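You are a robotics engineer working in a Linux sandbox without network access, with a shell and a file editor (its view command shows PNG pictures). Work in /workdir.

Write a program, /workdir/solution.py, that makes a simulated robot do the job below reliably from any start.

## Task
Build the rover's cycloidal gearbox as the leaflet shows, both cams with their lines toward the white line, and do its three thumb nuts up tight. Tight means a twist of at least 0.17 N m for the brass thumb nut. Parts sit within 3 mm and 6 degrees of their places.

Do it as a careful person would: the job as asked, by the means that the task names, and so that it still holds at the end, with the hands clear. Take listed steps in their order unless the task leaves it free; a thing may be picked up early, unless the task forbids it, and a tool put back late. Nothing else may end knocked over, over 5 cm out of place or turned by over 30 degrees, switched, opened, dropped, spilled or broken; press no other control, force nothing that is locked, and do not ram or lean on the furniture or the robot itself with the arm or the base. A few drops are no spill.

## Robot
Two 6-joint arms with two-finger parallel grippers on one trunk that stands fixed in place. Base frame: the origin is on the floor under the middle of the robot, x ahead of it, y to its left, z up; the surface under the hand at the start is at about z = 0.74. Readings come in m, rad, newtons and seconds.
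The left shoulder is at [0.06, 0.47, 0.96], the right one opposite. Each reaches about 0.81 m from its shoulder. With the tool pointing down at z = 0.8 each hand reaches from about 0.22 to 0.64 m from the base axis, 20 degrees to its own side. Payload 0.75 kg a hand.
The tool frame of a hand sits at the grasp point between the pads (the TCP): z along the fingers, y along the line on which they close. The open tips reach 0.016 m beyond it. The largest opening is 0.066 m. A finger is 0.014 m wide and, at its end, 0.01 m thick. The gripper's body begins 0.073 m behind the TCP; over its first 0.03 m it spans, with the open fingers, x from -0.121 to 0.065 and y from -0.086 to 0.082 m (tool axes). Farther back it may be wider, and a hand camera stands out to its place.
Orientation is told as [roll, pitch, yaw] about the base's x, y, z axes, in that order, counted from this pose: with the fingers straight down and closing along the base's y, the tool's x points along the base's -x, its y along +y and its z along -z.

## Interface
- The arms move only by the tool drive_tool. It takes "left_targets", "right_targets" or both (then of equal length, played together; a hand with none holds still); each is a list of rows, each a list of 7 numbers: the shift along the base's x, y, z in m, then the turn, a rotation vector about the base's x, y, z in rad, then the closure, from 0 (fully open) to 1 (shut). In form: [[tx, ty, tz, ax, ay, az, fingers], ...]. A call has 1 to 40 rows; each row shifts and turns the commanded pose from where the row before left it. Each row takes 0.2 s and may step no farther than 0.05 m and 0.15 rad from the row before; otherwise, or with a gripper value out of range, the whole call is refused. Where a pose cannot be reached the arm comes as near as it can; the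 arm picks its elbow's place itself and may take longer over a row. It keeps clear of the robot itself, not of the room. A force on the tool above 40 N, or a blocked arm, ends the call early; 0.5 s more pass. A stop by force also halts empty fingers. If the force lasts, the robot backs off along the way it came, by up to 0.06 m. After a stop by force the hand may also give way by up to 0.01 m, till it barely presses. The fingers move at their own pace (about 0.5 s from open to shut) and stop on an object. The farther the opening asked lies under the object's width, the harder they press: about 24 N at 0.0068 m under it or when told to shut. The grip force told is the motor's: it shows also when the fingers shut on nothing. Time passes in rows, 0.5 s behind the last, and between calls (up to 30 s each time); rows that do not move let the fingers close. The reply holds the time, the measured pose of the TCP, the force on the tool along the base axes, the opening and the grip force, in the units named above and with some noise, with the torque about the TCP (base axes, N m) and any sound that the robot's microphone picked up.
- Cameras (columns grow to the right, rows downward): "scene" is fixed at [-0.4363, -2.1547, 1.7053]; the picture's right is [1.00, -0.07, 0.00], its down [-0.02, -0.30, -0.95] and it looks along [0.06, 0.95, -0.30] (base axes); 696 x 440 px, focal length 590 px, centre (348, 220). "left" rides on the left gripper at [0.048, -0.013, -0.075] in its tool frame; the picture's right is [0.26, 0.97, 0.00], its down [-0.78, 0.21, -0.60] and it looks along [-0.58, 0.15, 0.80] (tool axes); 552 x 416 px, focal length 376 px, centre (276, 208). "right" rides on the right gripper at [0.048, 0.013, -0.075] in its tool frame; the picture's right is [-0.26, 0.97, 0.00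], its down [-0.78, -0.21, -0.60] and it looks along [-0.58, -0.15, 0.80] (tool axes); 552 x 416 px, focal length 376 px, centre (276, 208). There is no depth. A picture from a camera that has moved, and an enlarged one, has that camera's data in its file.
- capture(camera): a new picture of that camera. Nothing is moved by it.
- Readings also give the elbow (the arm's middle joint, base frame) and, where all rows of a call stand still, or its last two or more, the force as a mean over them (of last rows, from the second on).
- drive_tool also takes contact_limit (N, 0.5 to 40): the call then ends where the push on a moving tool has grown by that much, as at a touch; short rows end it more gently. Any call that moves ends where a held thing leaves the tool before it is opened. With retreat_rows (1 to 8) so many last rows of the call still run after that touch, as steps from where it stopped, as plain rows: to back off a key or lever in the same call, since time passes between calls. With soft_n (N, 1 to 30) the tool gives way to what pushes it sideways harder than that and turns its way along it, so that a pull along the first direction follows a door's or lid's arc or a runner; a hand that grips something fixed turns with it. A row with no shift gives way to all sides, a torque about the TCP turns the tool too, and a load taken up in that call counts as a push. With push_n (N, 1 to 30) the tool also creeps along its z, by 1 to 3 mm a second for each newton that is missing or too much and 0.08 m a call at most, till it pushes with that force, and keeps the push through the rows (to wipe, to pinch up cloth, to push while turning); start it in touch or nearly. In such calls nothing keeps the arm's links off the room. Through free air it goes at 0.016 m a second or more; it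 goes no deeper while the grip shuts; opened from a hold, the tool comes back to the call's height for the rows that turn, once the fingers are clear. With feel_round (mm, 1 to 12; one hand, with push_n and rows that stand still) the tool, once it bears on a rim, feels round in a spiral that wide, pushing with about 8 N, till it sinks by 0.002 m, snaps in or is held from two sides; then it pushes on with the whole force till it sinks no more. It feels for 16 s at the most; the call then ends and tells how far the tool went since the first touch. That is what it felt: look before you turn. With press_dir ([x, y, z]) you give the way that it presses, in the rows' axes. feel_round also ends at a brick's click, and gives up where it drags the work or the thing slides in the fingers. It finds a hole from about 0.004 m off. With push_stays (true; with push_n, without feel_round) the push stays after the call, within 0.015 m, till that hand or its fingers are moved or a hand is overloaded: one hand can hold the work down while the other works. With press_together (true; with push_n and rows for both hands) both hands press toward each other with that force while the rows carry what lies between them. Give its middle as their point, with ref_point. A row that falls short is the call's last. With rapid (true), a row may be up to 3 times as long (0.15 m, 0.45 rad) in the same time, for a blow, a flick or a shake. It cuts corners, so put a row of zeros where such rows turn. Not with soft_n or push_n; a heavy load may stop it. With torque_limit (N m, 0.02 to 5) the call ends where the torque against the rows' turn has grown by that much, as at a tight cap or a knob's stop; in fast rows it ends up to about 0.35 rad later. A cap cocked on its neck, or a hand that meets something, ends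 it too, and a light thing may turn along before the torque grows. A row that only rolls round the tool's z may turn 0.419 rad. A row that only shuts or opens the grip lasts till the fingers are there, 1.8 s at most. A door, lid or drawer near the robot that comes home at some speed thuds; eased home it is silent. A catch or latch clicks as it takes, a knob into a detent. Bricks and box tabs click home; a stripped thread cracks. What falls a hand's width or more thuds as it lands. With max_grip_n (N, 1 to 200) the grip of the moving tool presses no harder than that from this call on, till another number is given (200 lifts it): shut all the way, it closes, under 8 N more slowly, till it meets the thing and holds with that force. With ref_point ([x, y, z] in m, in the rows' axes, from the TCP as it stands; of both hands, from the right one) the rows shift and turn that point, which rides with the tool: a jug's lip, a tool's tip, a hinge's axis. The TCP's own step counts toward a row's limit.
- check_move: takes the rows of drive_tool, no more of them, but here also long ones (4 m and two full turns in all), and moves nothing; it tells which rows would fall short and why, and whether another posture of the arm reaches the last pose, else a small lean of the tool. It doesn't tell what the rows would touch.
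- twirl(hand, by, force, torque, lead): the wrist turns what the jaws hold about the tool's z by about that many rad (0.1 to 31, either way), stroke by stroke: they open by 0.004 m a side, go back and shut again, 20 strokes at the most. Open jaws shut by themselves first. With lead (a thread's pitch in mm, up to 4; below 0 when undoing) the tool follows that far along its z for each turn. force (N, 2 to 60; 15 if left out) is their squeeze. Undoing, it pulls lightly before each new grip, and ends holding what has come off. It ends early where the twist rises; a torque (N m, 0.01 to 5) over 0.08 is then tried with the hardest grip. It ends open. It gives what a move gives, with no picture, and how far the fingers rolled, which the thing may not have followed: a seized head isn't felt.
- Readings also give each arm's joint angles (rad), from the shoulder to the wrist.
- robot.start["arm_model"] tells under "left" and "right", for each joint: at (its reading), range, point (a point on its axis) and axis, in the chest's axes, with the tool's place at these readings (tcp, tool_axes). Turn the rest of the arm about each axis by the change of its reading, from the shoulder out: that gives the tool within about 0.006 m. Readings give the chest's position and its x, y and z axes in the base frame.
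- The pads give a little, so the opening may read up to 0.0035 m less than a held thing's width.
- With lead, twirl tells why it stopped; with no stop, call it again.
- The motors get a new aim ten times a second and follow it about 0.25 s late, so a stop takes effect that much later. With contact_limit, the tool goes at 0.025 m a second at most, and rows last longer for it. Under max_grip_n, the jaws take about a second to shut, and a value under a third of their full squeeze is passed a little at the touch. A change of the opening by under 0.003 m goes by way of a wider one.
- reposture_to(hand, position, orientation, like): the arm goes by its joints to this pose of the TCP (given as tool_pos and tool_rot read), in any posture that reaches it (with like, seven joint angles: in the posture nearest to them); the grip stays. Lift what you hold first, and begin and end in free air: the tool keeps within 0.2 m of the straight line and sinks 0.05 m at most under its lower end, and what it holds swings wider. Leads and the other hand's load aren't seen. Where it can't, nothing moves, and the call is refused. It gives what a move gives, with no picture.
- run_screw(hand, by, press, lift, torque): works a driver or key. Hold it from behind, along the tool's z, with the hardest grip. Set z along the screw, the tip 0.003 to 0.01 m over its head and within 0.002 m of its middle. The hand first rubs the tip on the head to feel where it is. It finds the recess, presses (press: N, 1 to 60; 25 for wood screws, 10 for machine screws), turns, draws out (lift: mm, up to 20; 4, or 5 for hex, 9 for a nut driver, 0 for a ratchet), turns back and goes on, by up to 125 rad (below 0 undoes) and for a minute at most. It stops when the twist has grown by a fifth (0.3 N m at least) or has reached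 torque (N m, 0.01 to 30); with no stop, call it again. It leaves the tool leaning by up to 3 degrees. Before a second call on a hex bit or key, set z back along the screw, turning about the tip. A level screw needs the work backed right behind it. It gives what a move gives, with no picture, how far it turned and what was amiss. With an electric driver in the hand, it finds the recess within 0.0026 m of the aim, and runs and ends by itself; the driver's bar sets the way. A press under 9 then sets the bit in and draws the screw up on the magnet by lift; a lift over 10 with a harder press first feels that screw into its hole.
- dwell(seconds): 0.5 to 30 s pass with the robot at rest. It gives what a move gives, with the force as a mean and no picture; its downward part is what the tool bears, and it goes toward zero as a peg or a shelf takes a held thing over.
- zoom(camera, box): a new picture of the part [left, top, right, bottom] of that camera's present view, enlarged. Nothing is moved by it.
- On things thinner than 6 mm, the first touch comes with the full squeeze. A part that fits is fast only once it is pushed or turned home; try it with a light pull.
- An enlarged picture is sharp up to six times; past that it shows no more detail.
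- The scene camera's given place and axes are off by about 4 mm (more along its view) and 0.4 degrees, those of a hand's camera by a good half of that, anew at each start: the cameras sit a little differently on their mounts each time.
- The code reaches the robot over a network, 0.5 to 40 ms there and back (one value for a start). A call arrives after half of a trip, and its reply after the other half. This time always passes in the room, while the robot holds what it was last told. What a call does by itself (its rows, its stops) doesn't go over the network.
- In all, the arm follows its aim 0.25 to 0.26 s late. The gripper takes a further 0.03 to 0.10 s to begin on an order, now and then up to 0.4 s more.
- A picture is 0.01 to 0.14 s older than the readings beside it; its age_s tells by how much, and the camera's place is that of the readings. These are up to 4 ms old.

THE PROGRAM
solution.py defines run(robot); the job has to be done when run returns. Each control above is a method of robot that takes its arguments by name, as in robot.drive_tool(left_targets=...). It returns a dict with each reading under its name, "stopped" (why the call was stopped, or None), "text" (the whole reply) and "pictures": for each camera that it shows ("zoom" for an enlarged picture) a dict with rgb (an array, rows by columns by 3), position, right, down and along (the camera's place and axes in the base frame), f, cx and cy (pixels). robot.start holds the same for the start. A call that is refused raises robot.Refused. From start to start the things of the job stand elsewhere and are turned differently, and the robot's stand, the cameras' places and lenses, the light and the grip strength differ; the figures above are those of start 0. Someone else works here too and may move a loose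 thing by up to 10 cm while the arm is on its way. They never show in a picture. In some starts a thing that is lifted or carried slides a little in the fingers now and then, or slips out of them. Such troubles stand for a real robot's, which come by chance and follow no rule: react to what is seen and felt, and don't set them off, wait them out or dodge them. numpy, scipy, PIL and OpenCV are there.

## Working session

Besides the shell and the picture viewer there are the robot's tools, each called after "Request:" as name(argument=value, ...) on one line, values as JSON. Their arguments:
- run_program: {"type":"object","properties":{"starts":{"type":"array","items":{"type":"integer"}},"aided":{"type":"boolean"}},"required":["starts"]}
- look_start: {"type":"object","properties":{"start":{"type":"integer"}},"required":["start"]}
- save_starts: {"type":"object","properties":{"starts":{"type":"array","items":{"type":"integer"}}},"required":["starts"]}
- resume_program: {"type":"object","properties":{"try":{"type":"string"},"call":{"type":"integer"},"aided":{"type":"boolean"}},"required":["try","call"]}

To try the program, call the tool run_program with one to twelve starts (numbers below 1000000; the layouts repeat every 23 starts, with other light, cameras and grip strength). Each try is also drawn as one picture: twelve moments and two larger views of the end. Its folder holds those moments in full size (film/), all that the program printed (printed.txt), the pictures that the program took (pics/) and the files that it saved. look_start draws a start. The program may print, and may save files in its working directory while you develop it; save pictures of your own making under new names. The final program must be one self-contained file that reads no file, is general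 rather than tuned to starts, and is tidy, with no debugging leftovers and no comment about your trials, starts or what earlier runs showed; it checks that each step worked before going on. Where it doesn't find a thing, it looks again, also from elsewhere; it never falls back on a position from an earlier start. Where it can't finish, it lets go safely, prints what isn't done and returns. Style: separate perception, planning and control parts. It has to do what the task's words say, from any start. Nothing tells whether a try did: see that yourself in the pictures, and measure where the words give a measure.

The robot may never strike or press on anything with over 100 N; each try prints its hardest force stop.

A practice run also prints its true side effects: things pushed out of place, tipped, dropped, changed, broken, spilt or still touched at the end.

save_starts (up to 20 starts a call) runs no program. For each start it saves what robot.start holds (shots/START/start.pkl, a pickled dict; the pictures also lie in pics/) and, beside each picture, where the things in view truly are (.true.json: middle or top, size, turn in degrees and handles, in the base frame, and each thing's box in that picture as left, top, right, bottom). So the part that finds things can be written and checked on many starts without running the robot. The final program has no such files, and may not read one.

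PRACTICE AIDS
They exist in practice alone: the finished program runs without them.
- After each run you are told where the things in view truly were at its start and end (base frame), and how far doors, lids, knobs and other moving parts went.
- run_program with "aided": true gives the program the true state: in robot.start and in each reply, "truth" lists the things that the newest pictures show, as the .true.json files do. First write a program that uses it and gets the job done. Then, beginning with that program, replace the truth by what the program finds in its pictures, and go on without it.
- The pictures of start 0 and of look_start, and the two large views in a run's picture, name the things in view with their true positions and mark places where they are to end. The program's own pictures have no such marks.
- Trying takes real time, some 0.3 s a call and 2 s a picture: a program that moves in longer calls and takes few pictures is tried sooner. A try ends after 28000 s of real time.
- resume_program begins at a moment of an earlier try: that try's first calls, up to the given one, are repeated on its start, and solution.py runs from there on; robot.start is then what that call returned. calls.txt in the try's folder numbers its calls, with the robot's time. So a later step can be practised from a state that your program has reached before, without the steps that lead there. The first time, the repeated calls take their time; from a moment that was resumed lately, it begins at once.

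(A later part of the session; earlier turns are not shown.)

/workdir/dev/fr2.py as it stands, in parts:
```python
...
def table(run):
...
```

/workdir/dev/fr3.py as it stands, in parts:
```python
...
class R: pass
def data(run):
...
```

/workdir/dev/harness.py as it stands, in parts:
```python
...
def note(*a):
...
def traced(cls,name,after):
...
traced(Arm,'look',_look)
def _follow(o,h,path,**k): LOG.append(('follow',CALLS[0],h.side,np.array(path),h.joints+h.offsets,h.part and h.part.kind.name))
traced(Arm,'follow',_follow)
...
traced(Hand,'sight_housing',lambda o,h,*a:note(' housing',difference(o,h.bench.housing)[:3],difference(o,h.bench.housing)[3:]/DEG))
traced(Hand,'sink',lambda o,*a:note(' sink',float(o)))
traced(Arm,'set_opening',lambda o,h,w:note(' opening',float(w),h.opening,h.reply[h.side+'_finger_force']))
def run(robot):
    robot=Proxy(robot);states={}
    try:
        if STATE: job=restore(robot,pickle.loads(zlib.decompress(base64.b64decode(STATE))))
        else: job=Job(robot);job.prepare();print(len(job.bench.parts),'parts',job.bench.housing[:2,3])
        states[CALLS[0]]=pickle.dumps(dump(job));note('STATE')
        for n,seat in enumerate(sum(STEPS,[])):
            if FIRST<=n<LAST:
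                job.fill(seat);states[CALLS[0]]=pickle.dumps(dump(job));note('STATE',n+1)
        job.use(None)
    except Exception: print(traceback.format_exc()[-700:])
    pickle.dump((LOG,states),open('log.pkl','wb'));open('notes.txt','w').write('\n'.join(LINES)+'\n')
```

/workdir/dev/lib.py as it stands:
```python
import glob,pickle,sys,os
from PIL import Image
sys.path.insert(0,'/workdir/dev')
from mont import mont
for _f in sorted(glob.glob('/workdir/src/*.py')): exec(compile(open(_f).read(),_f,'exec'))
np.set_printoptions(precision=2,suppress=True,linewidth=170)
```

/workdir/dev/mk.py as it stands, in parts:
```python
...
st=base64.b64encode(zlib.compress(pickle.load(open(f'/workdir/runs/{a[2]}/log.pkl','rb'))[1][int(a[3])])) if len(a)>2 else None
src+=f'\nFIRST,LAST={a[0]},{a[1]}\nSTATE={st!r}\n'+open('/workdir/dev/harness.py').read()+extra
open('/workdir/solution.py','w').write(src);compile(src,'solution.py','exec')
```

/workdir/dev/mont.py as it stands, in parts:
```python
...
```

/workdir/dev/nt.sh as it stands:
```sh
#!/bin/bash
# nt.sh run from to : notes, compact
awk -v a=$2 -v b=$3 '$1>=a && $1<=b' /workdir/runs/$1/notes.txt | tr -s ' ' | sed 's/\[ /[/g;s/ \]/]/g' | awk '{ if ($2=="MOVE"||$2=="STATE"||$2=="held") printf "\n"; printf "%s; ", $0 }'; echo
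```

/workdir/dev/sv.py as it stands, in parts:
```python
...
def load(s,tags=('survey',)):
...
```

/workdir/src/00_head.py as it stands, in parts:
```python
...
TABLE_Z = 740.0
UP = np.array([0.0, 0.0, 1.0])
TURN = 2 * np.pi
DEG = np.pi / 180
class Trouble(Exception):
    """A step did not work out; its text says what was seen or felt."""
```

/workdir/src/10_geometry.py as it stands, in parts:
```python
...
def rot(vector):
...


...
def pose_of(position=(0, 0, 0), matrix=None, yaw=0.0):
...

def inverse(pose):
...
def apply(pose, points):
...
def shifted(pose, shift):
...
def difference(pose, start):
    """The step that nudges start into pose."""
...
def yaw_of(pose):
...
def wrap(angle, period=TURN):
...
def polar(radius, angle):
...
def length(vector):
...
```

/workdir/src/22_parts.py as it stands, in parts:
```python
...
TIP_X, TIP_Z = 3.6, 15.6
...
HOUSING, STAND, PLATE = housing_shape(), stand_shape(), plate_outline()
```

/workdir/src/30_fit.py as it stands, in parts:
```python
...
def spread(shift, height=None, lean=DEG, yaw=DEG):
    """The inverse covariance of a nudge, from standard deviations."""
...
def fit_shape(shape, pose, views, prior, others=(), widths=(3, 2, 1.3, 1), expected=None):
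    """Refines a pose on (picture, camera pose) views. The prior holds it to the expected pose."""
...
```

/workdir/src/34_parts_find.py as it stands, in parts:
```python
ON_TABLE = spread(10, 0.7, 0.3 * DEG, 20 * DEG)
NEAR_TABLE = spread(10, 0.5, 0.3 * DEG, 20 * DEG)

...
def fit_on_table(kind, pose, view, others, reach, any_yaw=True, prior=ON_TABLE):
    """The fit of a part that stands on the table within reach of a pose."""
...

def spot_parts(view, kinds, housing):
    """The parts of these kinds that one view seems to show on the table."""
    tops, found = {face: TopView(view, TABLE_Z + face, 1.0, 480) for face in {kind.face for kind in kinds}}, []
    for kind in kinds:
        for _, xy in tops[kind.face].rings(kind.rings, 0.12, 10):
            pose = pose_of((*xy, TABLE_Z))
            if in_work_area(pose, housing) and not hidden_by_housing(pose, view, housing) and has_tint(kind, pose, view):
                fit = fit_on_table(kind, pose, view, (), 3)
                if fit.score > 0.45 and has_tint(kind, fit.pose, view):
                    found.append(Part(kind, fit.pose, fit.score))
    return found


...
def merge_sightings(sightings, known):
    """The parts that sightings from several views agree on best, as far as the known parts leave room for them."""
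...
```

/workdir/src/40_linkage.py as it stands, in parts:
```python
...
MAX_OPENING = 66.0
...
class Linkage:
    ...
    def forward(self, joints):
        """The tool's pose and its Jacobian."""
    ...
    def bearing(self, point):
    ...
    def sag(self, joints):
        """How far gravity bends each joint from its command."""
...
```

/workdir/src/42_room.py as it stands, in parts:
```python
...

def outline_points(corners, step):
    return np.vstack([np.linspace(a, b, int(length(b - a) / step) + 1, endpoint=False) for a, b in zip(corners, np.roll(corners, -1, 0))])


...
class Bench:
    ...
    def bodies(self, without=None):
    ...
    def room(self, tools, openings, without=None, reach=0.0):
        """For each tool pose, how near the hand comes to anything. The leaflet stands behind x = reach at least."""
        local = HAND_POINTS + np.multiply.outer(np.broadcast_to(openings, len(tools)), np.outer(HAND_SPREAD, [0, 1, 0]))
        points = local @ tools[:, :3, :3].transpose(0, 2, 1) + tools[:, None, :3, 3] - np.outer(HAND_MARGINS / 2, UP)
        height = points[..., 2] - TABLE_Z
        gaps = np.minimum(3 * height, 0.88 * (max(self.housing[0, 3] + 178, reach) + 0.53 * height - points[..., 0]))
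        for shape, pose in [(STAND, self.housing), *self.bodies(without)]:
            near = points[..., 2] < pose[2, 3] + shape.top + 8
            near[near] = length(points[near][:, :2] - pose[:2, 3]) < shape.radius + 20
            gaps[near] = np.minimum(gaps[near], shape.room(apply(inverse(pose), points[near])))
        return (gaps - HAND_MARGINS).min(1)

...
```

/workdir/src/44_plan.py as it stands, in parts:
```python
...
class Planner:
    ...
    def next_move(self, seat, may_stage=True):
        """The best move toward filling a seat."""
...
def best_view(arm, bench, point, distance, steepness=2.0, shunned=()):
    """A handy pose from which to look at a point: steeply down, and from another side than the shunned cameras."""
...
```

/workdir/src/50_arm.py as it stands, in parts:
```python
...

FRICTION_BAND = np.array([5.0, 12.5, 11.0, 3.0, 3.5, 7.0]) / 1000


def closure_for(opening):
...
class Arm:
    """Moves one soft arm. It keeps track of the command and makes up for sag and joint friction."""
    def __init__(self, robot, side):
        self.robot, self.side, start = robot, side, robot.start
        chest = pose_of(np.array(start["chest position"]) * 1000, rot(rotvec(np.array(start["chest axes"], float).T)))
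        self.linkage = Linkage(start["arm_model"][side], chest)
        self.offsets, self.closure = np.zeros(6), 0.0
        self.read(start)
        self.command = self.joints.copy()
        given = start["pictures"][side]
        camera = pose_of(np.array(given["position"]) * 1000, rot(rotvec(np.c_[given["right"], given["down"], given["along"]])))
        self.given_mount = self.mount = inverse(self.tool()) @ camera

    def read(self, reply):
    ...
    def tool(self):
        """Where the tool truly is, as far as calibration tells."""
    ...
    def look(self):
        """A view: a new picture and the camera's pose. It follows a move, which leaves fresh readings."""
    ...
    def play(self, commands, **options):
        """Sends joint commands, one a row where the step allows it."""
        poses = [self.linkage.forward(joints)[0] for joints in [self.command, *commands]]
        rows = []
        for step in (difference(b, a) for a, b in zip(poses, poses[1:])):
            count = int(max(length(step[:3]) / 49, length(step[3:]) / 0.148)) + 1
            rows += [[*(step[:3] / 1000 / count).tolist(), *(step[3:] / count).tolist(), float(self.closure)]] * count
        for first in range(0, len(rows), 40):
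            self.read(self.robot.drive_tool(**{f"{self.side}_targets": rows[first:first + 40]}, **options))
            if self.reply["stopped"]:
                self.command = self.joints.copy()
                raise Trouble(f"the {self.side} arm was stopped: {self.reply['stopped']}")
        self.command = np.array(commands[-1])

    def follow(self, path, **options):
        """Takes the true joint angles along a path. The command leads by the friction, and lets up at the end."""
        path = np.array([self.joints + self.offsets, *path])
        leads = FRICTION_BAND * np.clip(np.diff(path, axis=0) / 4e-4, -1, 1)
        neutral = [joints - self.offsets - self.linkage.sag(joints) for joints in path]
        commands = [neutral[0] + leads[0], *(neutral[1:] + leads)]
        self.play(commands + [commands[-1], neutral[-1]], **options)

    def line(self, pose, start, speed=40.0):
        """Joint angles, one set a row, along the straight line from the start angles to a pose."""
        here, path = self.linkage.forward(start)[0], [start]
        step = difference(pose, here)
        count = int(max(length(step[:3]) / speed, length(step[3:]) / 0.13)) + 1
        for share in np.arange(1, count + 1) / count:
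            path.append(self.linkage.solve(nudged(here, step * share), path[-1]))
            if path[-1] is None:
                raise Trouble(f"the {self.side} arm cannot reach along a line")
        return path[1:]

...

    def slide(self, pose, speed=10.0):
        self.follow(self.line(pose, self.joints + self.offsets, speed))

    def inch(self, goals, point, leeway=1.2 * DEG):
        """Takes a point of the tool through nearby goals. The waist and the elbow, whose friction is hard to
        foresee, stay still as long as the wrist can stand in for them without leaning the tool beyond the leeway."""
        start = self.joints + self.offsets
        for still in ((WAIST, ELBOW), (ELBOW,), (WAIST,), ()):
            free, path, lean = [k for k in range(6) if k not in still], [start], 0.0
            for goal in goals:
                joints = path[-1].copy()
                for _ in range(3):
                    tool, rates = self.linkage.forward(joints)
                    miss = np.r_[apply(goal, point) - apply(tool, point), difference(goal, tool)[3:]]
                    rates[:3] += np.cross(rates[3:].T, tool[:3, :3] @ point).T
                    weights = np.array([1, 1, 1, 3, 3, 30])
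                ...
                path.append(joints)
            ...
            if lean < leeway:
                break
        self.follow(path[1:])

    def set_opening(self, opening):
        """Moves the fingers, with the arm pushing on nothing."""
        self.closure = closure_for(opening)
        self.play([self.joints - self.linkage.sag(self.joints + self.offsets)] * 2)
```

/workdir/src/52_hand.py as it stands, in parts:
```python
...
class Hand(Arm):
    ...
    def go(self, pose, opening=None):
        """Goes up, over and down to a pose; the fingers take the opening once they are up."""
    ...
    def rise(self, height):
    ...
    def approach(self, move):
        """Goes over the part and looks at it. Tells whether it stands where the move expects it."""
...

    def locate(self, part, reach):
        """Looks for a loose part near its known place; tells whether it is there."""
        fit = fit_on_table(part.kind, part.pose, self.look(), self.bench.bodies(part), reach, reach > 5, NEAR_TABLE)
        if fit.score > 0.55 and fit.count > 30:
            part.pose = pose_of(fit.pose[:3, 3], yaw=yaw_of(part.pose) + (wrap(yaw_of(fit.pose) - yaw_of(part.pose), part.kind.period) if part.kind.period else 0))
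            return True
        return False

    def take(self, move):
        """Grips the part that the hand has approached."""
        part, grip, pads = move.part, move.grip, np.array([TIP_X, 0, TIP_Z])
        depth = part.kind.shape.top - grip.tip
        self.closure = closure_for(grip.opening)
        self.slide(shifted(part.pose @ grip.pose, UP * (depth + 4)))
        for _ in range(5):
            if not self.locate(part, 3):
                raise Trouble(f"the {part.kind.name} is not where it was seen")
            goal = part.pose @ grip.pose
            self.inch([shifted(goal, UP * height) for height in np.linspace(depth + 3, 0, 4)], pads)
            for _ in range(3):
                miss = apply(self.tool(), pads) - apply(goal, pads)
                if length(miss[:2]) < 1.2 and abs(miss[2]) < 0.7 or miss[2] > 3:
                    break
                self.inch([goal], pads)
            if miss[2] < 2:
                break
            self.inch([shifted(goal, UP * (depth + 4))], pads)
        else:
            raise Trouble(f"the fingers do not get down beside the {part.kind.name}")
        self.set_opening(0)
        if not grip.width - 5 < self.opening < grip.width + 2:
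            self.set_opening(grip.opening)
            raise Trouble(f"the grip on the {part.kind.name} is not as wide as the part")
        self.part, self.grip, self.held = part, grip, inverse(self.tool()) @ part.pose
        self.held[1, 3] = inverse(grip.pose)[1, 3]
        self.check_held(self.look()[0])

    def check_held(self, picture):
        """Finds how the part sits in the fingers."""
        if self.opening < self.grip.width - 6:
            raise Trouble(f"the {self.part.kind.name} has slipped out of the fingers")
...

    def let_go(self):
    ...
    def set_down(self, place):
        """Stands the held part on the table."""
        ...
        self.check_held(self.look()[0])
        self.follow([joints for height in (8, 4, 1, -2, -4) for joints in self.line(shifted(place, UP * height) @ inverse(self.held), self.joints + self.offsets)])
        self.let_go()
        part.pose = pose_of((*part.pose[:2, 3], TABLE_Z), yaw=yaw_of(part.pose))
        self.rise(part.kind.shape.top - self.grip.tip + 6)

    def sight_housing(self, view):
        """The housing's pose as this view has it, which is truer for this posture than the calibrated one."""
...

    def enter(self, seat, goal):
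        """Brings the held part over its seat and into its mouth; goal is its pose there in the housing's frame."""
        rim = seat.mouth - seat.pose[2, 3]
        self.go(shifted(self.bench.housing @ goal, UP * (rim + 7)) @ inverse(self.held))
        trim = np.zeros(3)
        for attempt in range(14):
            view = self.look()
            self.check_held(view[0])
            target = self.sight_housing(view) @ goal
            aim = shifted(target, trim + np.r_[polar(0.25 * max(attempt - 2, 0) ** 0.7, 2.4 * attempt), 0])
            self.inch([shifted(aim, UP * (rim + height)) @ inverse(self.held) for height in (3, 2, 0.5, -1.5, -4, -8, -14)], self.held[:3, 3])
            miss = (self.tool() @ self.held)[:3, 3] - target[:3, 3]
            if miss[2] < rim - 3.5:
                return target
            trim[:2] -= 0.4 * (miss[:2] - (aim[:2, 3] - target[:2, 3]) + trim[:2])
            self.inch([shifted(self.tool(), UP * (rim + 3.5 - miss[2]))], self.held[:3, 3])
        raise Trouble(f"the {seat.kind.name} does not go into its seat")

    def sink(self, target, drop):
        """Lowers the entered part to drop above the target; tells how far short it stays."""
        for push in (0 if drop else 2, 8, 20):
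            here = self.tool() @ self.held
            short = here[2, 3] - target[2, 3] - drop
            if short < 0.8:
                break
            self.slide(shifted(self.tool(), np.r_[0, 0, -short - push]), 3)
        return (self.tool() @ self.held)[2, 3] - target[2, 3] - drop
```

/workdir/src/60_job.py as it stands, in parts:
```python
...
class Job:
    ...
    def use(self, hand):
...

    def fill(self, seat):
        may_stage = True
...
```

```bash
cd /workdir/dev && python -c "
from fr3 import *
for run,side in(('016_start9','left'),('016_start9','right'),('016_start6','right')):
  L,S=pickle.load(open(f'/workdir/runs/{run}/log.pkl','rb'));r=R();r.start=pickle.loads(S[min(S)])['start'];a=Arm(r,side);o=[]
  for d in data(run):
    if d['side']==side:
        T,J=a.linkage.forward(d['q']);e=J@d['err'];Rz=rot(-UP*a.linkage.bearing(T[:3,3]));o.append('%d(%.0f,%.0f,%.0f|%d)'%(d['c'],*(Rz@e[:3]),(Rz@e[3:])[1]*1e3))
  print(run,side,' '.join(o))
"
```

```text
016_start9 left 9(1,0,-2|6) 11(-1,0,-2|6) 13(-1,2,-2|6) 15(-1,1,-0|3) 17(2,-1,1|1) 19(0,0,-3|2) 21(1,-0,-2|4) 24(0,-0,-3|4) 26(1,-1,0|0) 28(1,-3,-0|0) 30(1,2,-2|0) 32(0,0,-2|7) 34(-1,-1,-3|8) 36(3,-1,-1|1) 38(1,1,-2|4) 40(0,1,-1|3) 42(-1,-0,-0|3) 44(1,-1,-1|0) 46(1,1,1|0) 91(0,-1,-1|4) 93(4,1,0|-4) 95(2,-0,-0|3) 96(1,0,-0|0) 97(-0,-0,-0|3) 100(-1,0,-0|6) 106(1,-0,-2|5) 107(0,0,-9|12) 108(-0,-2,-3|6) 110(2,0,2|0) 112(-0,1,-1|0) 113(1,0,-1|-1) 114(3,0,3|-9) 115(-0,0,0|4) 116(-2,0,-6|12) 118(0,1,-0|1) 121(-1,1,0|8) 128(0,1,-3|5) 129(-0,0,-2|7) 130(-2,0,-4|4) 132(1,1,-1|-2) 134(-0,1,-1|1) 135(-0,0,-1|0) 136(-1,0,-1|3) 137(2,1,-1|-4) 140(-0,-3,3|-1) 144(0,0,-7|7) 145(-1,2,-1|-1)
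016_start9 right 53(0,-2,-2|3) 55(1,-0,-1|6) 57(-1,-0,-3|5) 59(-2,1,-2|4) 61(-1,1,1|4) 63(-2,-0,-4|13) 65(-1,-1,-3|4) 68(2,-1,3|-5) 70(1,2,-4|2) 72(-3,0,-2|4) 74(0,-2,-0|2) 76(1,-1,2|-6) 78(-0,-0,-2|4) 80(0,-1,-2|4) 82(2,-1,0|0) 84(-0,1,-1|-3) 86(2,-1,-1|0) 88(2,-0,0|-3) 90(0,-3,2|-1) 146(2,1,-0|-3) 148(1,2,-3|2) 153(-1,1,-5|4) 156(-3,1,-5|15) 159(-2,0,-5|13) 162(-2,1,-6|9) 165(-3,1,-5|11)
016_start6 right 50(1,1,-0|-4) 52(1,-0,0|1) 54(-0,1,-1|0) 56(-0,1,-0|0) 58(2,1,1|-1) 60(2,1,-0|0) 62(1,-2,-1|-1) 64(0,1,-1|3) 66(3,-1,-2|0) 68(3,-2,-0|-1) 70(3,1,-2|0) 72(0,0,-3|5) 74(-1,1,0|5) 76(2,-1,-1|-1) 78(0,2,3|-8) 80(-0,-1,-0|8) 82(-0,-1,0|0) 84(-1,1,1|-3) 118(-1,0,-3|10) 120(1,-2,-2|-1) 122(1,1,2|0) 123(1,0,3|-2) 124(0,1,2|3) 125(1,-0,2|-1) 126(-2,-0,-1|11) 128(3,-0,3|-6) 129(-0,0,4|5) 130(-1,-0,-3|7) 132(0,-0,3|0) 133(-1,-0,-0|2) 135(1,-0,3|-1) 136(1,-1,3|-1) 137(2,-1,1|1) 138(1,-2,3|0) 141(1,2,3|2) 144(-0,-1,-0|8) 148(2,-1,0|0) 149(-2,-1,-2|14)
```

```bash
cd /workdir && python - <<'EOF'
def sub(f,a,b):
    s=open(f).read();assert s.count(a)==1,(f,a,s.count(a));open(f,'w').write(s.replace(a,b))
f='src/42_room.py'
sub(f,'''        for shape, pose in [(STAND''','''        gaps = np.minimum(gaps, np.maximum(points[..., 0] - DECK_X, points[..., 2] - DECK_Z))
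        for shape, pose in [(STAND''')
sub(f,'''def outline_points(''','''DECK_X, DECK_Z = 179.0, 836.0


def outline_points(''')
f='src/50_arm.py'
sub(f,'''FRICTION_BAND = np.array([5.0, 12.5, 11.0, 3.0, 3.5, 7.0]) / 1000
''','''FRICTION_BAND = np.array([5.0, 12.5, 10.0, 3.0, 3.5, 7.0]) / 1000
JOINT_STIFFNESS = np.array([43.0, 265, 227, 10, 37, 10]) * 1000
''')
sub(f,'''        self.offsets, self.closure = np.zeros(6), 0.0
''','''        self.offsets, self.closure = np.zeros(6), 0.0
        self.band, self.droop = FRICTION_BAND.copy(), np.zeros(6)
''')
sub(f,'''                raise Trouble(f"the {self.side} arm was stopped: {self.reply['stopped']}")
''','''                raise Trouble(f"the {self.side} arm was stopped: {self.reply['stopped']}")
            if "out of reach" in self.reply["text"]:
                self.command = self.joints.copy()
                raise Trouble(f"the {self.side} arm fell short of a pose")
''')
s=open(f).read();a=s.index('    def follow(');b=s.index('    def line(')
s=s[:a]+'''    def neutral(self, joints):
        """The command under which the arm rests at these true joint angles."""
        return joints - self.offsets - self.linkage.sag(joints) - self.droop

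    def follow(self, path, push=None):
        """Takes the true joint angles along a path. The command leads by the friction, and lets up at the end.

        With push, the tool then presses down with so many newtons. Without, the path is in free air and teaches the friction."""
        path = np.array([self.joints + self.offsets, *path])
        ways = np.clip(np.diff(path, axis=0) / 4e-4, -1, 1)
        neutral = np.array([self.neutral(joints) for joints in path])
        commands = [neutral[0] + ways[0] * self.band, *(neutral[1:] + ways * self.band)]
        if push:
            bend = -push * self.linkage.forward(path[-1])[1][2] / JOINT_STIFFNESS
            commands += [commands[-1] + bend * share for share in np.linspace(0, 1, 2 + int(push / 2))[1:]]
        self.play(commands + [commands[-1]] * 2 + [neutral[-1]])
        if push is None:
            miss = np.clip(self.joints + self.offsets - path[-1], -0.01, 0.01) * (abs(ways[-1]) == 1)
            self.droop = np.clip(self.droop + 0.17 * miss, -0.012, 0.012)
            self.band = np.clip(self.band - 0.17 * miss * ways[-1], 0.5 * FRICTION_BAND, 2 * FRICTION_BAND)

'''+s[b:]
open(f,'w').write(s)
sub(f,'''    def slide(self, pose, speed=10.0):
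        self.follow(self.line(pose, self.joints + self.offsets, speed))''','''    def slide(self, pose, speed=10.0, push=None):
        self.follow(self.line(pose, self.joints + self.offsets, speed), push)''')
sub(f,'def inch(self, goals, point, leeway=1.2 * DEG):','def inch(self, goals, point, push=None, leeway=1.2 * DEG):')
sub(f,'self.follow(path[1:])\n','self.follow(path[1:], push)\n')
sub(f,'self.play([self.joints - self.linkage.sag(self.joints + self.offsets)] * 2)','self.play([self.neutral(self.joints + self.offsets)] * 2)')
f='src/34_parts_find.py'
sub(f,'NEAR_TABLE = spread(10, 0.5, 0.3 * DEG, 20 * DEG)','NEAR_TABLE = spread(10, 0.12, 0.3 * DEG, 20 * DEG)')
sub(f,'''def spot_parts(''','''def fit_at_seat(kind, seat, views, others):
    """The fit of a part that is centred on its seat, but may stand too high, lean or be turned."""
    starts = [shifted(seat, UP * height) for height in (0, 2.5, 5, 8, 12, 16, 21) if height < 2.2 * kind.shape.top]
    fits = [fit_shape(kind.shape, start, views, spread(0.25, 1.5, 2 * DEG, 10 * DEG), others, (2, 1.5, 1.2, 1)) for start in starts]
    return max(fits, key=lambda fit: fit.score * fit.count / (fit.count + 15))


def spot_parts(''')
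f='src/52_hand.py'
s=open(f).read();a=s.index('    def locate(');b=s.index('    def check_held(')
s=s[:a]+'''    def locate(self, part, reach):
        """Looks for a loose part near its known place; tells whether it is there."""
        standing = pose_of((*part.pose[:2, 3], TABLE_Z), part.pose[:3, :3])
        fit = fit_on_table(part.kind, standing, self.look(), self.bench.bodies(part), reach, reach > 5, NEAR_TABLE)
        if fit.score < 0.55 or fit.count < 30:
            return False
        turn = wrap(yaw_of(fit.pose) - yaw_of(part.pose), part.kind.period) if part.kind.period else 0
        part.pose = pose_of(fit.pose[:3, 3], yaw=yaw_of(part.pose) + turn)
        return True

    def take(self, move):
        """Grips the part that the hand has approached."""
        part, grip, pads = move.part, move.grip, np.array([TIP_X, 0, TIP_Z])
        depth = min(part.kind.shape.top - grip.tip, 9)
        self.closure = closure_for(grip.opening)
        self.slide(shifted(part.pose @ grip.pose, UP * (part.kind.shape.top - grip.tip + 5)))
        for _ in range(6):
            if not self.locate(part, 3):
                raise Trouble(f"the {part.kind.name} is not where it was seen")
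            goal = part.pose @ grip.pose
            self.inch([shifted(goal, UP * height) for height in np.linspace(part.kind.shape.top - grip.tip + 3, 0, 4)], pads, 0)
            for _ in range(3):
                miss = apply(self.tool(), pads) - apply(goal, pads)
                if length(miss[:2]) < 1.8 and abs(miss[2]) < 1.3 or miss[2] > depth - 2:
                    break
                self.inch([shifted(goal, -0.6 * miss * UP)], pads, 0)
            if miss[2] < min(depth - 2, 3):
                break
            self.inch([shifted(goal, UP * (part.kind.shape.top - grip.tip + 5))], pads)
        else:
            raise Trouble(f"the fingers do not get down beside the {part.kind.name}")
        self.set_opening(0)
        if not grip.width - 5 < self.opening < grip.width + 2:
            self.set_opening(grip.opening)
            raise Trouble(f"the grip on the {part.kind.name} is not as wide as the part")
        self.part, self.grip, self.held = part, grip, inverse(self.tool()) @ part.pose
        self.held[1, 3] = inverse(grip.pose)[1, 3]
        self.check_held(self.look()[0])

'''+s[b:]
a=s.index('        self.follow([joints for height in (8');b=s.index('        self.let_go()\n        part.pose = pose_of')
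s=s[:a]+'        self.slide(place @ inverse(self.held), 3, 2)\n'+s[b:]
a=s.index('    def enter(')
s=s[:a]+'''    def enter(self, seat, goal):
        """Brings the held part over its seat and into its mouth; goal is its seated pose in the housing's frame."""
        rim = seat.mouth - seat.pose[2, 3]
        self.go(shifted(self.bench.housing @ goal, UP * (rim + 7)) @ inverse(self.held))
        trim = np.zeros(3)
        for attempt in range(16):
            view = self.look()
            self.check_held(view[0])
            target = self.sight_housing(view) @ goal
            aim = shifted(target, np.r_[polar(0.25 * max(attempt - 2, 0) ** 0.7, 2.4 * attempt), 0])
            self.inch([shifted(aim, trim + UP * (rim + height)) @ inverse(self.held) for height in (3, 2, 0.5, -1, -3)], self.held[:3, 3], 3)
            miss = (self.tool() @ self.held)[:3, 3] - target[:3, 3]
            if rim - 3 < miss[2] < rim - 0.8 and length(miss[:2]) < 2:
                self.inch([shifted(self.tool(), -2 * UP)], self.held[:3, 3], 5)
                miss = (self.tool() @ self.held)[:3, 3] - target[:3, 3]
            if miss[2] < rim - 3 and length(miss[:2]) < 3:
                return target
            trim[:2] -= 0.3 * np.clip(miss[:2] - aim[:2, 3] + target[:2, 3], -2, 2)
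            self.inch([shifted(self.tool(), UP * (rim + height - miss[2])) for height in (2, 4)], self.held[:3, 3], 0)
        raise Trouble(f"the {seat.kind.name} does not go into its seat")

    def sink(self, target, drop):
        """Lowers the entered part until it may be let go, and no nearer to the target than drop."""
        for push in (0, 3, 6, 10):
            short = (self.tool() @ self.held)[2, 3] - target[2, 3]
            if short < (5.5 if self.part.kind.period != TURN else 1.5):
                return
            self.slide(shifted(self.tool(), UP * (drop - short)), 2.5, push)
        raise Trouble(f"the {self.part.kind.name} sticks on its way down")

    def inspect(self, part, seat):
        """The fit of a part at its seat, in the housing's frame."""
        view = self.look()
        housing = self.sight_housing(view)
        fit = fit_at_seat(part.kind, housing @ seat.pose, [view], self.bench.bodies(part))
        fit.pose = inverse(housing) @ fit.pose
        return fit


'''
open(f,'w').write(s)
f='src/60_job.py'
s=open(f).read();a=s.index('    def fill(')
s=s[:a]+'''    def look_for(self, kind, near):
        """Looks round for a missing part, first near a place and then all over the table."""
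        centre = self.bench.housing[:2, 3]
        grid = [centre + (x, y) for x in (-140, 0, 135) for y in (-400, -260, -120, 0, 120, 260, 400) if x or y]
        taken = []
        for xy in [near, near] + sorted(grid, key=lambda xy: length(xy - near)):
            hand = self.use(min(self.hands, key=lambda hand: length(hand.linkage.shoulder[:2] - xy)))
            hand.go(best_view(hand, self.bench, np.r_[xy, TABLE_Z], 300, 2.0, taken[-1:]), MAX_OPENING)
            view = hand.look()
            taken.append(view[1])
            self.bench.parts = merge_sightings([part for part in spot_parts(view, [kind], self.bench.housing) if part.score > 0.7], self.bench.parts)
            if sum(part.kind is kind for part in self.bench.parts) == kind.count:
                return
        raise Trouble(f"a {kind.name} is nowhere to be seen")

    def fill(self, seat):
        may_stage = True
        for _ in range(6):
            move = self.planner.next_move(seat, may_stage)
            hand, part = self.use(move.arm), move.part
            if not hand.approach(move):
                self.bench.parts.remove(part)
                self.look_for(part.kind, part.pose[:2, 3])
                continue
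            hand.take(move)
            if move.seat is None:
                hand.set_down(move.goal)
                may_stage = False
                continue
            hand.sink(hand.enter(seat, inverse(self.bench.housing) @ move.goal), move.drop)
            hand.let_go()
            part.pose, part.placed = self.bench.housing @ seat.pose, True
            hand.rise(part.kind.shape.top - move.grip.tip + 16)
            hand.inspect(part, seat)
            return


'''
open(f,'w').write(s)
f='dev/harness.py'
sub(f,"traced(Hand,'sink',lambda o,*a:note(' sink',float(o)))","traced(Hand,'sink',lambda o,h,t,d:note(' sink',(h.tool()@h.held)[:3,3]-t[:3,3]))\ntraced(Hand,'inspect',lambda f,h,p,s:note('INSPECT',p.kind.name,f.score,f.count,difference(f.pose,s.pose)[:3],difference(f.pose,s.pose)[3:]/DEG))\ntraced(Job,'look_for',lambda o,j,k,n:note('FOUND',k.name,n,j.bench.parts[-1].pose[:2,3]))")
sub(f,"def _follow(o,h,path,**k)","def _follow(o,h,path,*a,**k)")
sub(f,"print(traceback.format_exc()[-700:])","print(traceback.format_exc()[-330:])")
EOF
python dev/mk.py 0 15
```

```text
(no output)
```

Request:
run_program(starts=[6,0,9])

```text
start 6: the program ran to its end; ended at 490 s after 246 calls; force stops 0; side effects: gb disc1 is still touched; picture: runs/019_start6/film.png
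truly, at the start (base frame, m): ball bearing middle [0.382, 0.226, 0.744], turned 31.0 degrees; orange lobed disc middle [0.236, -0.019, 0.744], turned 8.0 degrees; red cam middle [0.235, -0.152, 0.744], turned -43.0 degrees; ball bearing middle [0.351, 0.173, 0.744], turned -103.0 degrees; blue lobed disc middle [0.479, -0.147, 0.744], turned -53.0 degrees; white roller middle [0.268, 0.318, 0.751], turned -163.0 degrees; white roller middle [0.397, 0.274, 0.751], turned 4.0 degrees; white roller middle [0.513, 0.293, 0.751], turned 148.0 degrees; white roller middle [0.387, 0.363, 0.751], turned -27.0 degrees; output hub middle [0.533, 0.044, 0.763], turned -148.0 degrees; green gearbox cover middle [0.395, -0.323, 0.744], turned -25.0 degrees; brass thumb nut middle [0.278, 0.052, 0.748], turned -142.0 degrees; brass thumb nut middle [0.332, 0.291, 0.748], turned -104.0 degrees; brass thumb nut middle [0.285, -0.091, 0.748], turned -63.0 degrees; gearbox leaflet middle [0.696, -0.005, 0.873], turned -94.0 degrees
truly, at the end (base frame, m): gold cam middle [0.4, -0.003, 0.8], turned -90.0 degrees; ball bearing middle [0.4, -0.003, 0.8], turned 4.0 degrees; orange lobed disc middle [0.4, -0.003, 0.8], turned -90.0 degrees; red cam middle [0.4, 0.003, 0.808], turned -90.0 degrees; ball bearing middle [0.4, 0.003, 0.808], turned -109.0 degrees; blue lobed disc middle [0.401, 0.002, 0.818], turned 30.0 degrees; white roller middle [0.397, 0.274, 0.751], turned 4.0 degrees; white roller middle [0.429, 0.163, 0.751], turned 78.0 degrees; white roller middle [0.513, 0.293, 0.751], turned 148.0 degrees; white roller middle [0.543, 0.189, 0.751], turned -11.0 degrees; white roller middle [0.387, 0.363, 0.751], turned -27.0 degrees; output hub middle [0.533, 0.044,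 0.763], turned -148.0 degrees; green gearbox cover middle [0.395, -0.323, 0.744], turned -25.0 degrees; brass thumb nut middle [0.278, 0.052, 0.748], turned -142.0 degrees; brass thumb nut middle [0.332, 0.291, 0.748], turned -104.0 degrees; gearbox leaflet middle [0.696, -0.005, 0.873], turned -94.0 degrees
18 parts [400.59   0.94]
ll
    hand.sink(hand.enter(seat, inverse(self.bench.housing) @ move.goal), move.drop)
              ~~~~~~~~~~^^^^^^^^^^^^^^^^^^^^^^^^^^^^^^^^^^^^^^^^^^^^^^^
  File "solution.py", line 1462, in enter
    raise Trouble(f"the {seat.kind.name} does not go into its seat")
<run_path>.Trouble: the blue disc does not go into its seat

start 0: the program ran to its end; ended at 209 s after 95 calls; force stops 0; side effects: gb cam0 is still touched; picture: runs/019_start0/film.png
truly, at the start (base frame, m): ball bearing middle [0.329, -0.073, 0.744], turned 72.0 degrees; orange lobed disc middle [0.398, 0.292, 0.744], turned 38.0 degrees; red cam middle [0.395, -0.195, 0.744], turned -34.0 degrees; ball bearing middle [0.514, -0.304, 0.744], turned -61.0 degrees; blue lobed disc middle [0.49, -0.219, 0.744], turned 167.0 degrees; white roller middle [0.478, 0.301, 0.751], turned 126.0 degrees; white roller middle [0.567, 0.367, 0.751], turned 75.0 degrees; white roller middle [0.519, 0.246, 0.751], turned -129.0 degrees; white roller middle [0.321, 0.126, 0.751], turned 136.0 degrees; white roller middle [0.548, 0.123, 0.751], turned -97.0 degrees; white roller middle [0.648, 0.239, 0.751], turned 3.0 degrees; white roller middle [0.373, 0.077, 0.751], turned -170.0 degrees; output hub middle [0.431, 0.158, 0.763], turned -77.0 degrees; green gearbox cover middle [0.402, -0.416, 0.744], turned 160.0 degrees; brass thumb nut middle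 [0.607, 0.016, 0.748], turned -168.0 degrees; brass thumb nut middle [0.362, 0.18, 0.748], turned 2.0 degrees
truly, at the end (base frame, m): gold cam middle [0.288, 0.237, 0.744], turned -33.0 degrees; orange lobed disc middle [0.398, 0.292, 0.744], turned 38.0 degrees; ball bearing middle [0.514, -0.304, 0.744], turned -61.0 degrees; blue lobed disc middle [0.49, -0.219, 0.744], turned 167.0 degrees; output hub middle [0.431, 0.158, 0.763], turned -77.0 degrees; green gearbox cover middle [0.402, -0.416, 0.744], turned 160.0 degrees; brass thumb nut middle [0.362, 0.18, 0.748], turned 2.0 degrees; brass thumb nut middle [0.325, -0.122, 0.748], turned -126.0 degrees
18 parts [450.62 -45.25]
e)
    ~~~~~~~~~^^^^^^
  File "solution.py", line 1411, in take
    self.check_held(self.look()[0])
    ~~~~~~~~~~~~~~~^^^^^^^^^^^^^^^^
  File "solution.py", line 1419, in check_held
    raise Trouble(f"the {self.part.kind.name} is not to be seen in the fingers")
<run_path>.Trouble: the gold cam is not to be seen in the fingers

start 9: the program ran to its end; ended at 265 s after 122 calls; force stops 0; side effects: gb bearing0 is still touched; picture: runs/019_start9/film.png
truly, at the start (base frame, m): gold cam middle [0.351, 0.038, 0.744], turned -59.0 degrees; ball bearing middle [0.379, -0.08, 0.744], turned -158.0 degrees; orange lobed disc middle [0.525, 0.405, 0.744], turned 57.0 degrees; red cam middle [0.608, -0.127, 0.744], turned 27.0 degrees; ball bearing middle [0.537, -0.115, 0.744], turned -133.0 degrees; blue lobed disc middle [0.403, -0.229, 0.744], turned 87.0 degrees; white roller middle [0.454, 0.359, 0.751], turned 22.0 degrees; white roller middle [0.372, 0.25, 0.751], turned 106.0 degrees; white roller middle [0.407, 0.324, 0.751], turned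 169.0 degrees; white roller middle [0.374, 0.204, 0.751], turned 27.0 degrees; white roller middle [0.434, 0.407, 0.751], turned 80.0 degrees; white roller middle [0.572, 0.242, 0.751], turned -76.0 degrees; white roller middle [0.527, 0.319, 0.751], turned -152.0 degrees; output hub middle [0.432, 0.471, 0.763], turned -92.0 degrees; green gearbox cover middle [0.517, -0.291, 0.744], turned 90.0 degrees; brass thumb nut middle [0.598, 0.369, 0.748], turned -17.0 degrees
truly, at the end (base frame, m): gold cam middle [0.5, 0.048, 0.8], turned -90.0 degrees; ball bearing middle [0.501, 0.047, 0.82], turned -149.0 degrees; orange lobed disc middle [0.525, 0.405, 0.744], turned 57.0 degrees; blue lobed disc middle [0.403, -0.229, 0.744], turned 87.0 degrees; output hub middle [0.432, 0.471, 0.763], turned -92.0 degrees; green gearbox cover middle [0.517, -0.291, 0.744], turned 90.0 degrees; gearbox leaflet middle [0.775, 0.02, 0.873], turned -97.0 degrees; solder reel middle [0.26, -0.755, 0.755], turned -110.0 degrees
18 parts [497.47  50.76]
^^^^^^^^^^^^^^^^^^^^^^^^^^^^^^^
  File "solution.py", line 1450, in enter
    self.check_held(view[0])
    ~~~~~~~~~~~~~~~^^^^^^^^^
  File "solution.py", line 1419, in check_held
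    raise Trouble(f"the {self.part.kind.name} is not to be seen in the fingers")
<run_path>.Trouble: the ball bearing is not to be seen in the fingers
```

```bash
cd /workdir && dev/nt.sh 019_start6 83 215 | grep -v '^[0-9]* STATE' | sed 's/[0-9]* housing [^;]*; //g;s/locate [^;]*; //g' | cut -c1-260; dev/nt.sh 019_start0 90 100 | cut -c1-300;  dev/nt.sh 019_start9 118 125 | cut -c1-300; python dev/mont.py 3 0.9 1.2 $(ls runs/019_start6/pics/*.png | tail -1) $(ls runs/019_start0/pics/*.png | tail -1) $(ls runs/019_start9/pics/*.png | tail -1)
```

```text
83 MOVE gold cam left tilt 6 cost 0.52 w 17.20 drop 0.00 seat [481. 127.]; 86 88 89 inch [-1.33 0.26 -0.78] [-0.1 0.61 -0.03]; 90 opening 0.00 15.70 29.60; 
91 held 0.99 169 [-0.5 0.04 0.39] [0.07 0.52 -0.06]; 
93 held 0.99 170 [-0.03 0.03 0.18] [0.32 -0.62 -0.18]; 94 inch [-0.32 -0.18 2.22] [-0.08 0.4 -0.]; 95 inch [-0.66 1.29 -4.37] [0.32 0.09 0.03]; 
96 held 1.00 170 [-0.14 -0.01 0.13] [0.05 -0.33 0.06]; 97 inch [0.6 0.25 -0.11] [-0.08 0.13 0.22]; 98 sink [0.53 -0.19 1.3]; 99 opening 19.70 19.60 0.00; 101 INSPECT gold cam 0.98 110 [-0.04 0.12 -0.22] [-0.83 -1.66 0.03]; 
101 MOVE ball bearing left tilt 6 cost 0.38 w 25.10 drop 0.00 seat [376. 221.]; 104 106 107 inch [0.27 0.27 1.] [0.17 -0.02 -0.13]; 108 opening 0.00 23.60 29.70; 
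109 held 0.92 460 [0.27 0.03 0.24] [0.35 0.4 -0.04]; 
111 held 0.98 462 [-0.03 0.03 0.2] [-0. -0.13 -0.]; 112 inch [-0.35 0.12 -4.41] [0.31 -0.16 -0.02]; 112 sink [-0.35 0.12 0.59]; 113 opening 27.60 27.40 0.10; 115 INSPECT ball bearing 0.97 459 [0.29 -0.09 -0.6] [0.04 0.16 2.87]; 
115 MOVE orange disc right tilt 18 cost 2.88 w 64.20 drop 0.00 seat [233. -21.]; 118 120 121 inch [1.02 1.35 0.35] [0.63 -0.04 -0.03]; 122 opening 0.00 62.30 30.00; 
123 held 0.98 781 [0.24 -0.03 -0.12] [0.13 -0.16 -0.12]; 
125 held 0.99 782 [0.08 0. -0.09] [0.01 0.07 0.02]; 126 inch [0.12 2.59 11.17] [-0.25 -0.37 0.19]; 127 inch [-0.1 -0.1 4.27] [-0. -0. 0.11]; 
128 held 0.99 782 [0.01 0. -0.01] [-0.01 0.02 0.]; 129 inch [0.48 2.21 10.26] [-0.1 0.19 0.31]; 130 inch [-0.1 0.04 3.37] [0.11 0. 0.17]; 
131 held 0.99 782 [-0. 0. 0.] [0. -0.01 0.]; 132 inch [0.72 2.4 10.32] [-0.26 0.42 0.25]; 133 inch [-0.14 -0.12 3.52] [-0.06 0.11 0.09]; 
134 held 0.99 781 [0. 0. -0.01] [-0.01 -0. -0.]; 135 inch [0.89 2.41 10.52] [0.89 -0.47 0.05]; 136 inch [0.2 0. 3.72] [0. -0. 0.11]; 
137 held 0.99 782 [-0.01 -0. 0.01] [0.01 0. -0.]; 138 inch [0.8 -0.41 2.85] [-0.09 0.16 0.03]; 139 inch [-1.32 -1.62 -3.88] [-0.41 0.32 0.1]; 
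140 held 0.95 783 [0.02 0. -0.04] [0. -0.15 -0.02]; 141 inch [1.61 -0.24 2.76] [0.36 -0.1 -0.15]; 142 inch [-0.37 0.19 -3.44] [-0.06 0.22 -0.21]; 
143 held 0.97 783 [-0.01 -0. 0.01] [-0. -0.04 0.01]; 144 inch [1.19 -1.3 2.03] [0.42 0.23 0.42]; 145 inch [-0.32 -0.07 0.39] [-0.22 -0.28 0.31]; 146 inch [0.16 -1.06 -4.19] [-0.23 0.1 -0.13]; 
147 held 0.96 794 [-0.41 0.03 -0.13] [0.03 -4.87 -0.04]; 148 inch [-1.11 -1.02 3.27] [-0.03 -0.11 0.56]; 149 inch [-0.52 -0.45 -3.64] [-0.17 0.05 -0.22]; 
150 held 0.94 794 [-0.12 -0.02 0.17] [-0.05 -0.53 -0.01]; 151 inch [-0.47 -2.11 0.2] [-0.24 0.21 0.08]; 152 inch [-0.04 -0.03 -2.4] [-0.05 -0.17 0.3]; 152 sink [0.03 -1.63 0.8]; 153 opening 66.00 66.10 0.00; 155 INSPECT orange disc 0.99 650 [0.92 -0.07 -0.33] 
155 MOVE red cam right tilt 6 cost 0.65 w 17.20 drop 0.00 seat [236. -152.]; 157 159 160 inch [-0.42 -0.64 -0.29] [0.45 -0.16 -0.01]; 161 opening 0.00 15.80 30.00; 
162 held 0.98 168 [0.41 -0.27 0.36] [0.15 0.44 0.39]; 
164 held 0.96 170 [0.09 -0.03 0.02] [0.01 -0.13 0.43]; 165 inch [0.34 -0.06 1.97] [-0.29 0.87 0.25]; 166 inch [1. 1.56 2.01] [0.21 -0.34 -0.04]; 167 inch [-0.58 -1.31 -5.02] [-0.36 0.25 -0.07]; 
168 held 0.96 170 [0.01 0.01 0.03] [-0.03 0.08 0.31]; 169 inch [-0.05 0.97 -2.56] [0.13 0.25 0.01]; 170 sink [-0.42 0.64 0.64]; 171 opening 19.70 19.80 0.00; 173 INSPECT red cam 0.94 200 [-0.34 0.09 -0.73] [0.5 -0.97 1.34]; 
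173 MOVE ball bearing left tilt 6 cost 0.35 w 25.10 drop 0.00 seat [346. 169.]; 176 178 179 inch [0.75 -0.48 -0.31] [-0.65 0.11 -0.]; 180 opening 0.00 23.60 29.80; 
181 held 0.95 455 [0.46 0.15 0.25] [0.36 0.32 -0.04]; 
183 held 0.96 456 [0.04 -0.01 0.13] [0.12 -0.05 -0.01]; 184 inch [-0.09 0.63 -3.15] [0.61 -0.45 -0.22]; 184 sink [-0.09 0.63 1.85]; 185 opening 27.60 27.50 0.00; 187 INSPECT ball bearing 0.95 456 [-0.12 0.14 -0.87] [-0.09 -0.39 -0.72]; 
187 MOVE blue disc right tilt 6 cost 2.10 w 56.00 drop 1.50 seat [480. -145.]; 190 192 193 inch [1.15 1.61 0.5] [1.31 -0.47 -0.06]; 194 inch [0.07 0.4 -1.1] [0.93 -0.23 0.02]; 195 inch [0.18 0.07 -2.05] [0.82 -0.25 0.01]; 196 opening 0.00 56.60 30.10; 
197 held 0.99 801 [-0.19 -0.18 -0.1] [0.19 -0.08 0.04]; 
199 held 0.99 801 [0.02 0.01 -0.04] [0.02 0.03 0.04]; 200 inch [1.21 2.61 5.58] [-0.25 -0.39 0.18]; 201 inch [0.34 0.47 -1.52] [0.23 -0.11 -0.01]; 
202 held 0.98 800 [-0.01 0.01 0.01] [0.03 -0.06 0.03]; 203 inch [2.59 2.9 5.47] [-0.38 -0.42 0.23]; 204 inch [0.15 0.65 -1.33] [0.18 -0.17 -0.02]; 
205 held 0.98 799 [-0.01 0. 0.01] [0.01 -0.05 0.02]; 206 inch [2.66 2.55 5.18] [0.67 -0.97 -0.2]; 207 inch [-1.06 -0.24 -1.92] [-0.12 0.17 -0.04]; 
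208 held 0.98 799 [-0.01 0.01 0.01] [-0.03 -0.06 -0.]; 209 inch [1.02 0.45 5.03] [0.36 -0.53 0.07]; 210 inch [-0.54 -0.4 -1.96] [-0. 0.11 -0.05]; 
211 held 0.98 799 [-0.01 0.01 0.01] [-0.01 -0.04 0.01]; 212 inch [2.04 1.57 5.14] [0.77 -0.54 0.07]; 213 inch [-0.26 -0.28 -1.96] [0.06 -0.11 -0.02]; 
214 held 0.98 800 [-0.02 -0. 0.01] [-0. -0.07 0.01]; 215 inch [0.22 0.44 4.92] [0.58 -0.47 0.07]; 
90 locate 0.87 269 [0.91 0.09 -0.07] 2.6; 92 locate 0.90 268 [0.02 0.01 -0.09] -0.1; 93 inch [-1.1 1.06 0.47] [-0.29 0.34 -0.01]; 94 opening 0.00 15.70 23.70; 
95 held 0.42 187 [0.33 -0.06 0.32] [0.19 -0.76 -0.15]; 
118 inch [0.03 0.12 2.22] [0.73 0.18 -0.12]; 119 opening 0.00 23.30 33.10; 
120 held 0.96 439 [-0.68 -0.04 0.01] [0.15 0.3 -0.05]; 
122 held 0.42 433 [0.26 -0.01 0.21] [0.07 0.47 -0.02]; 
```

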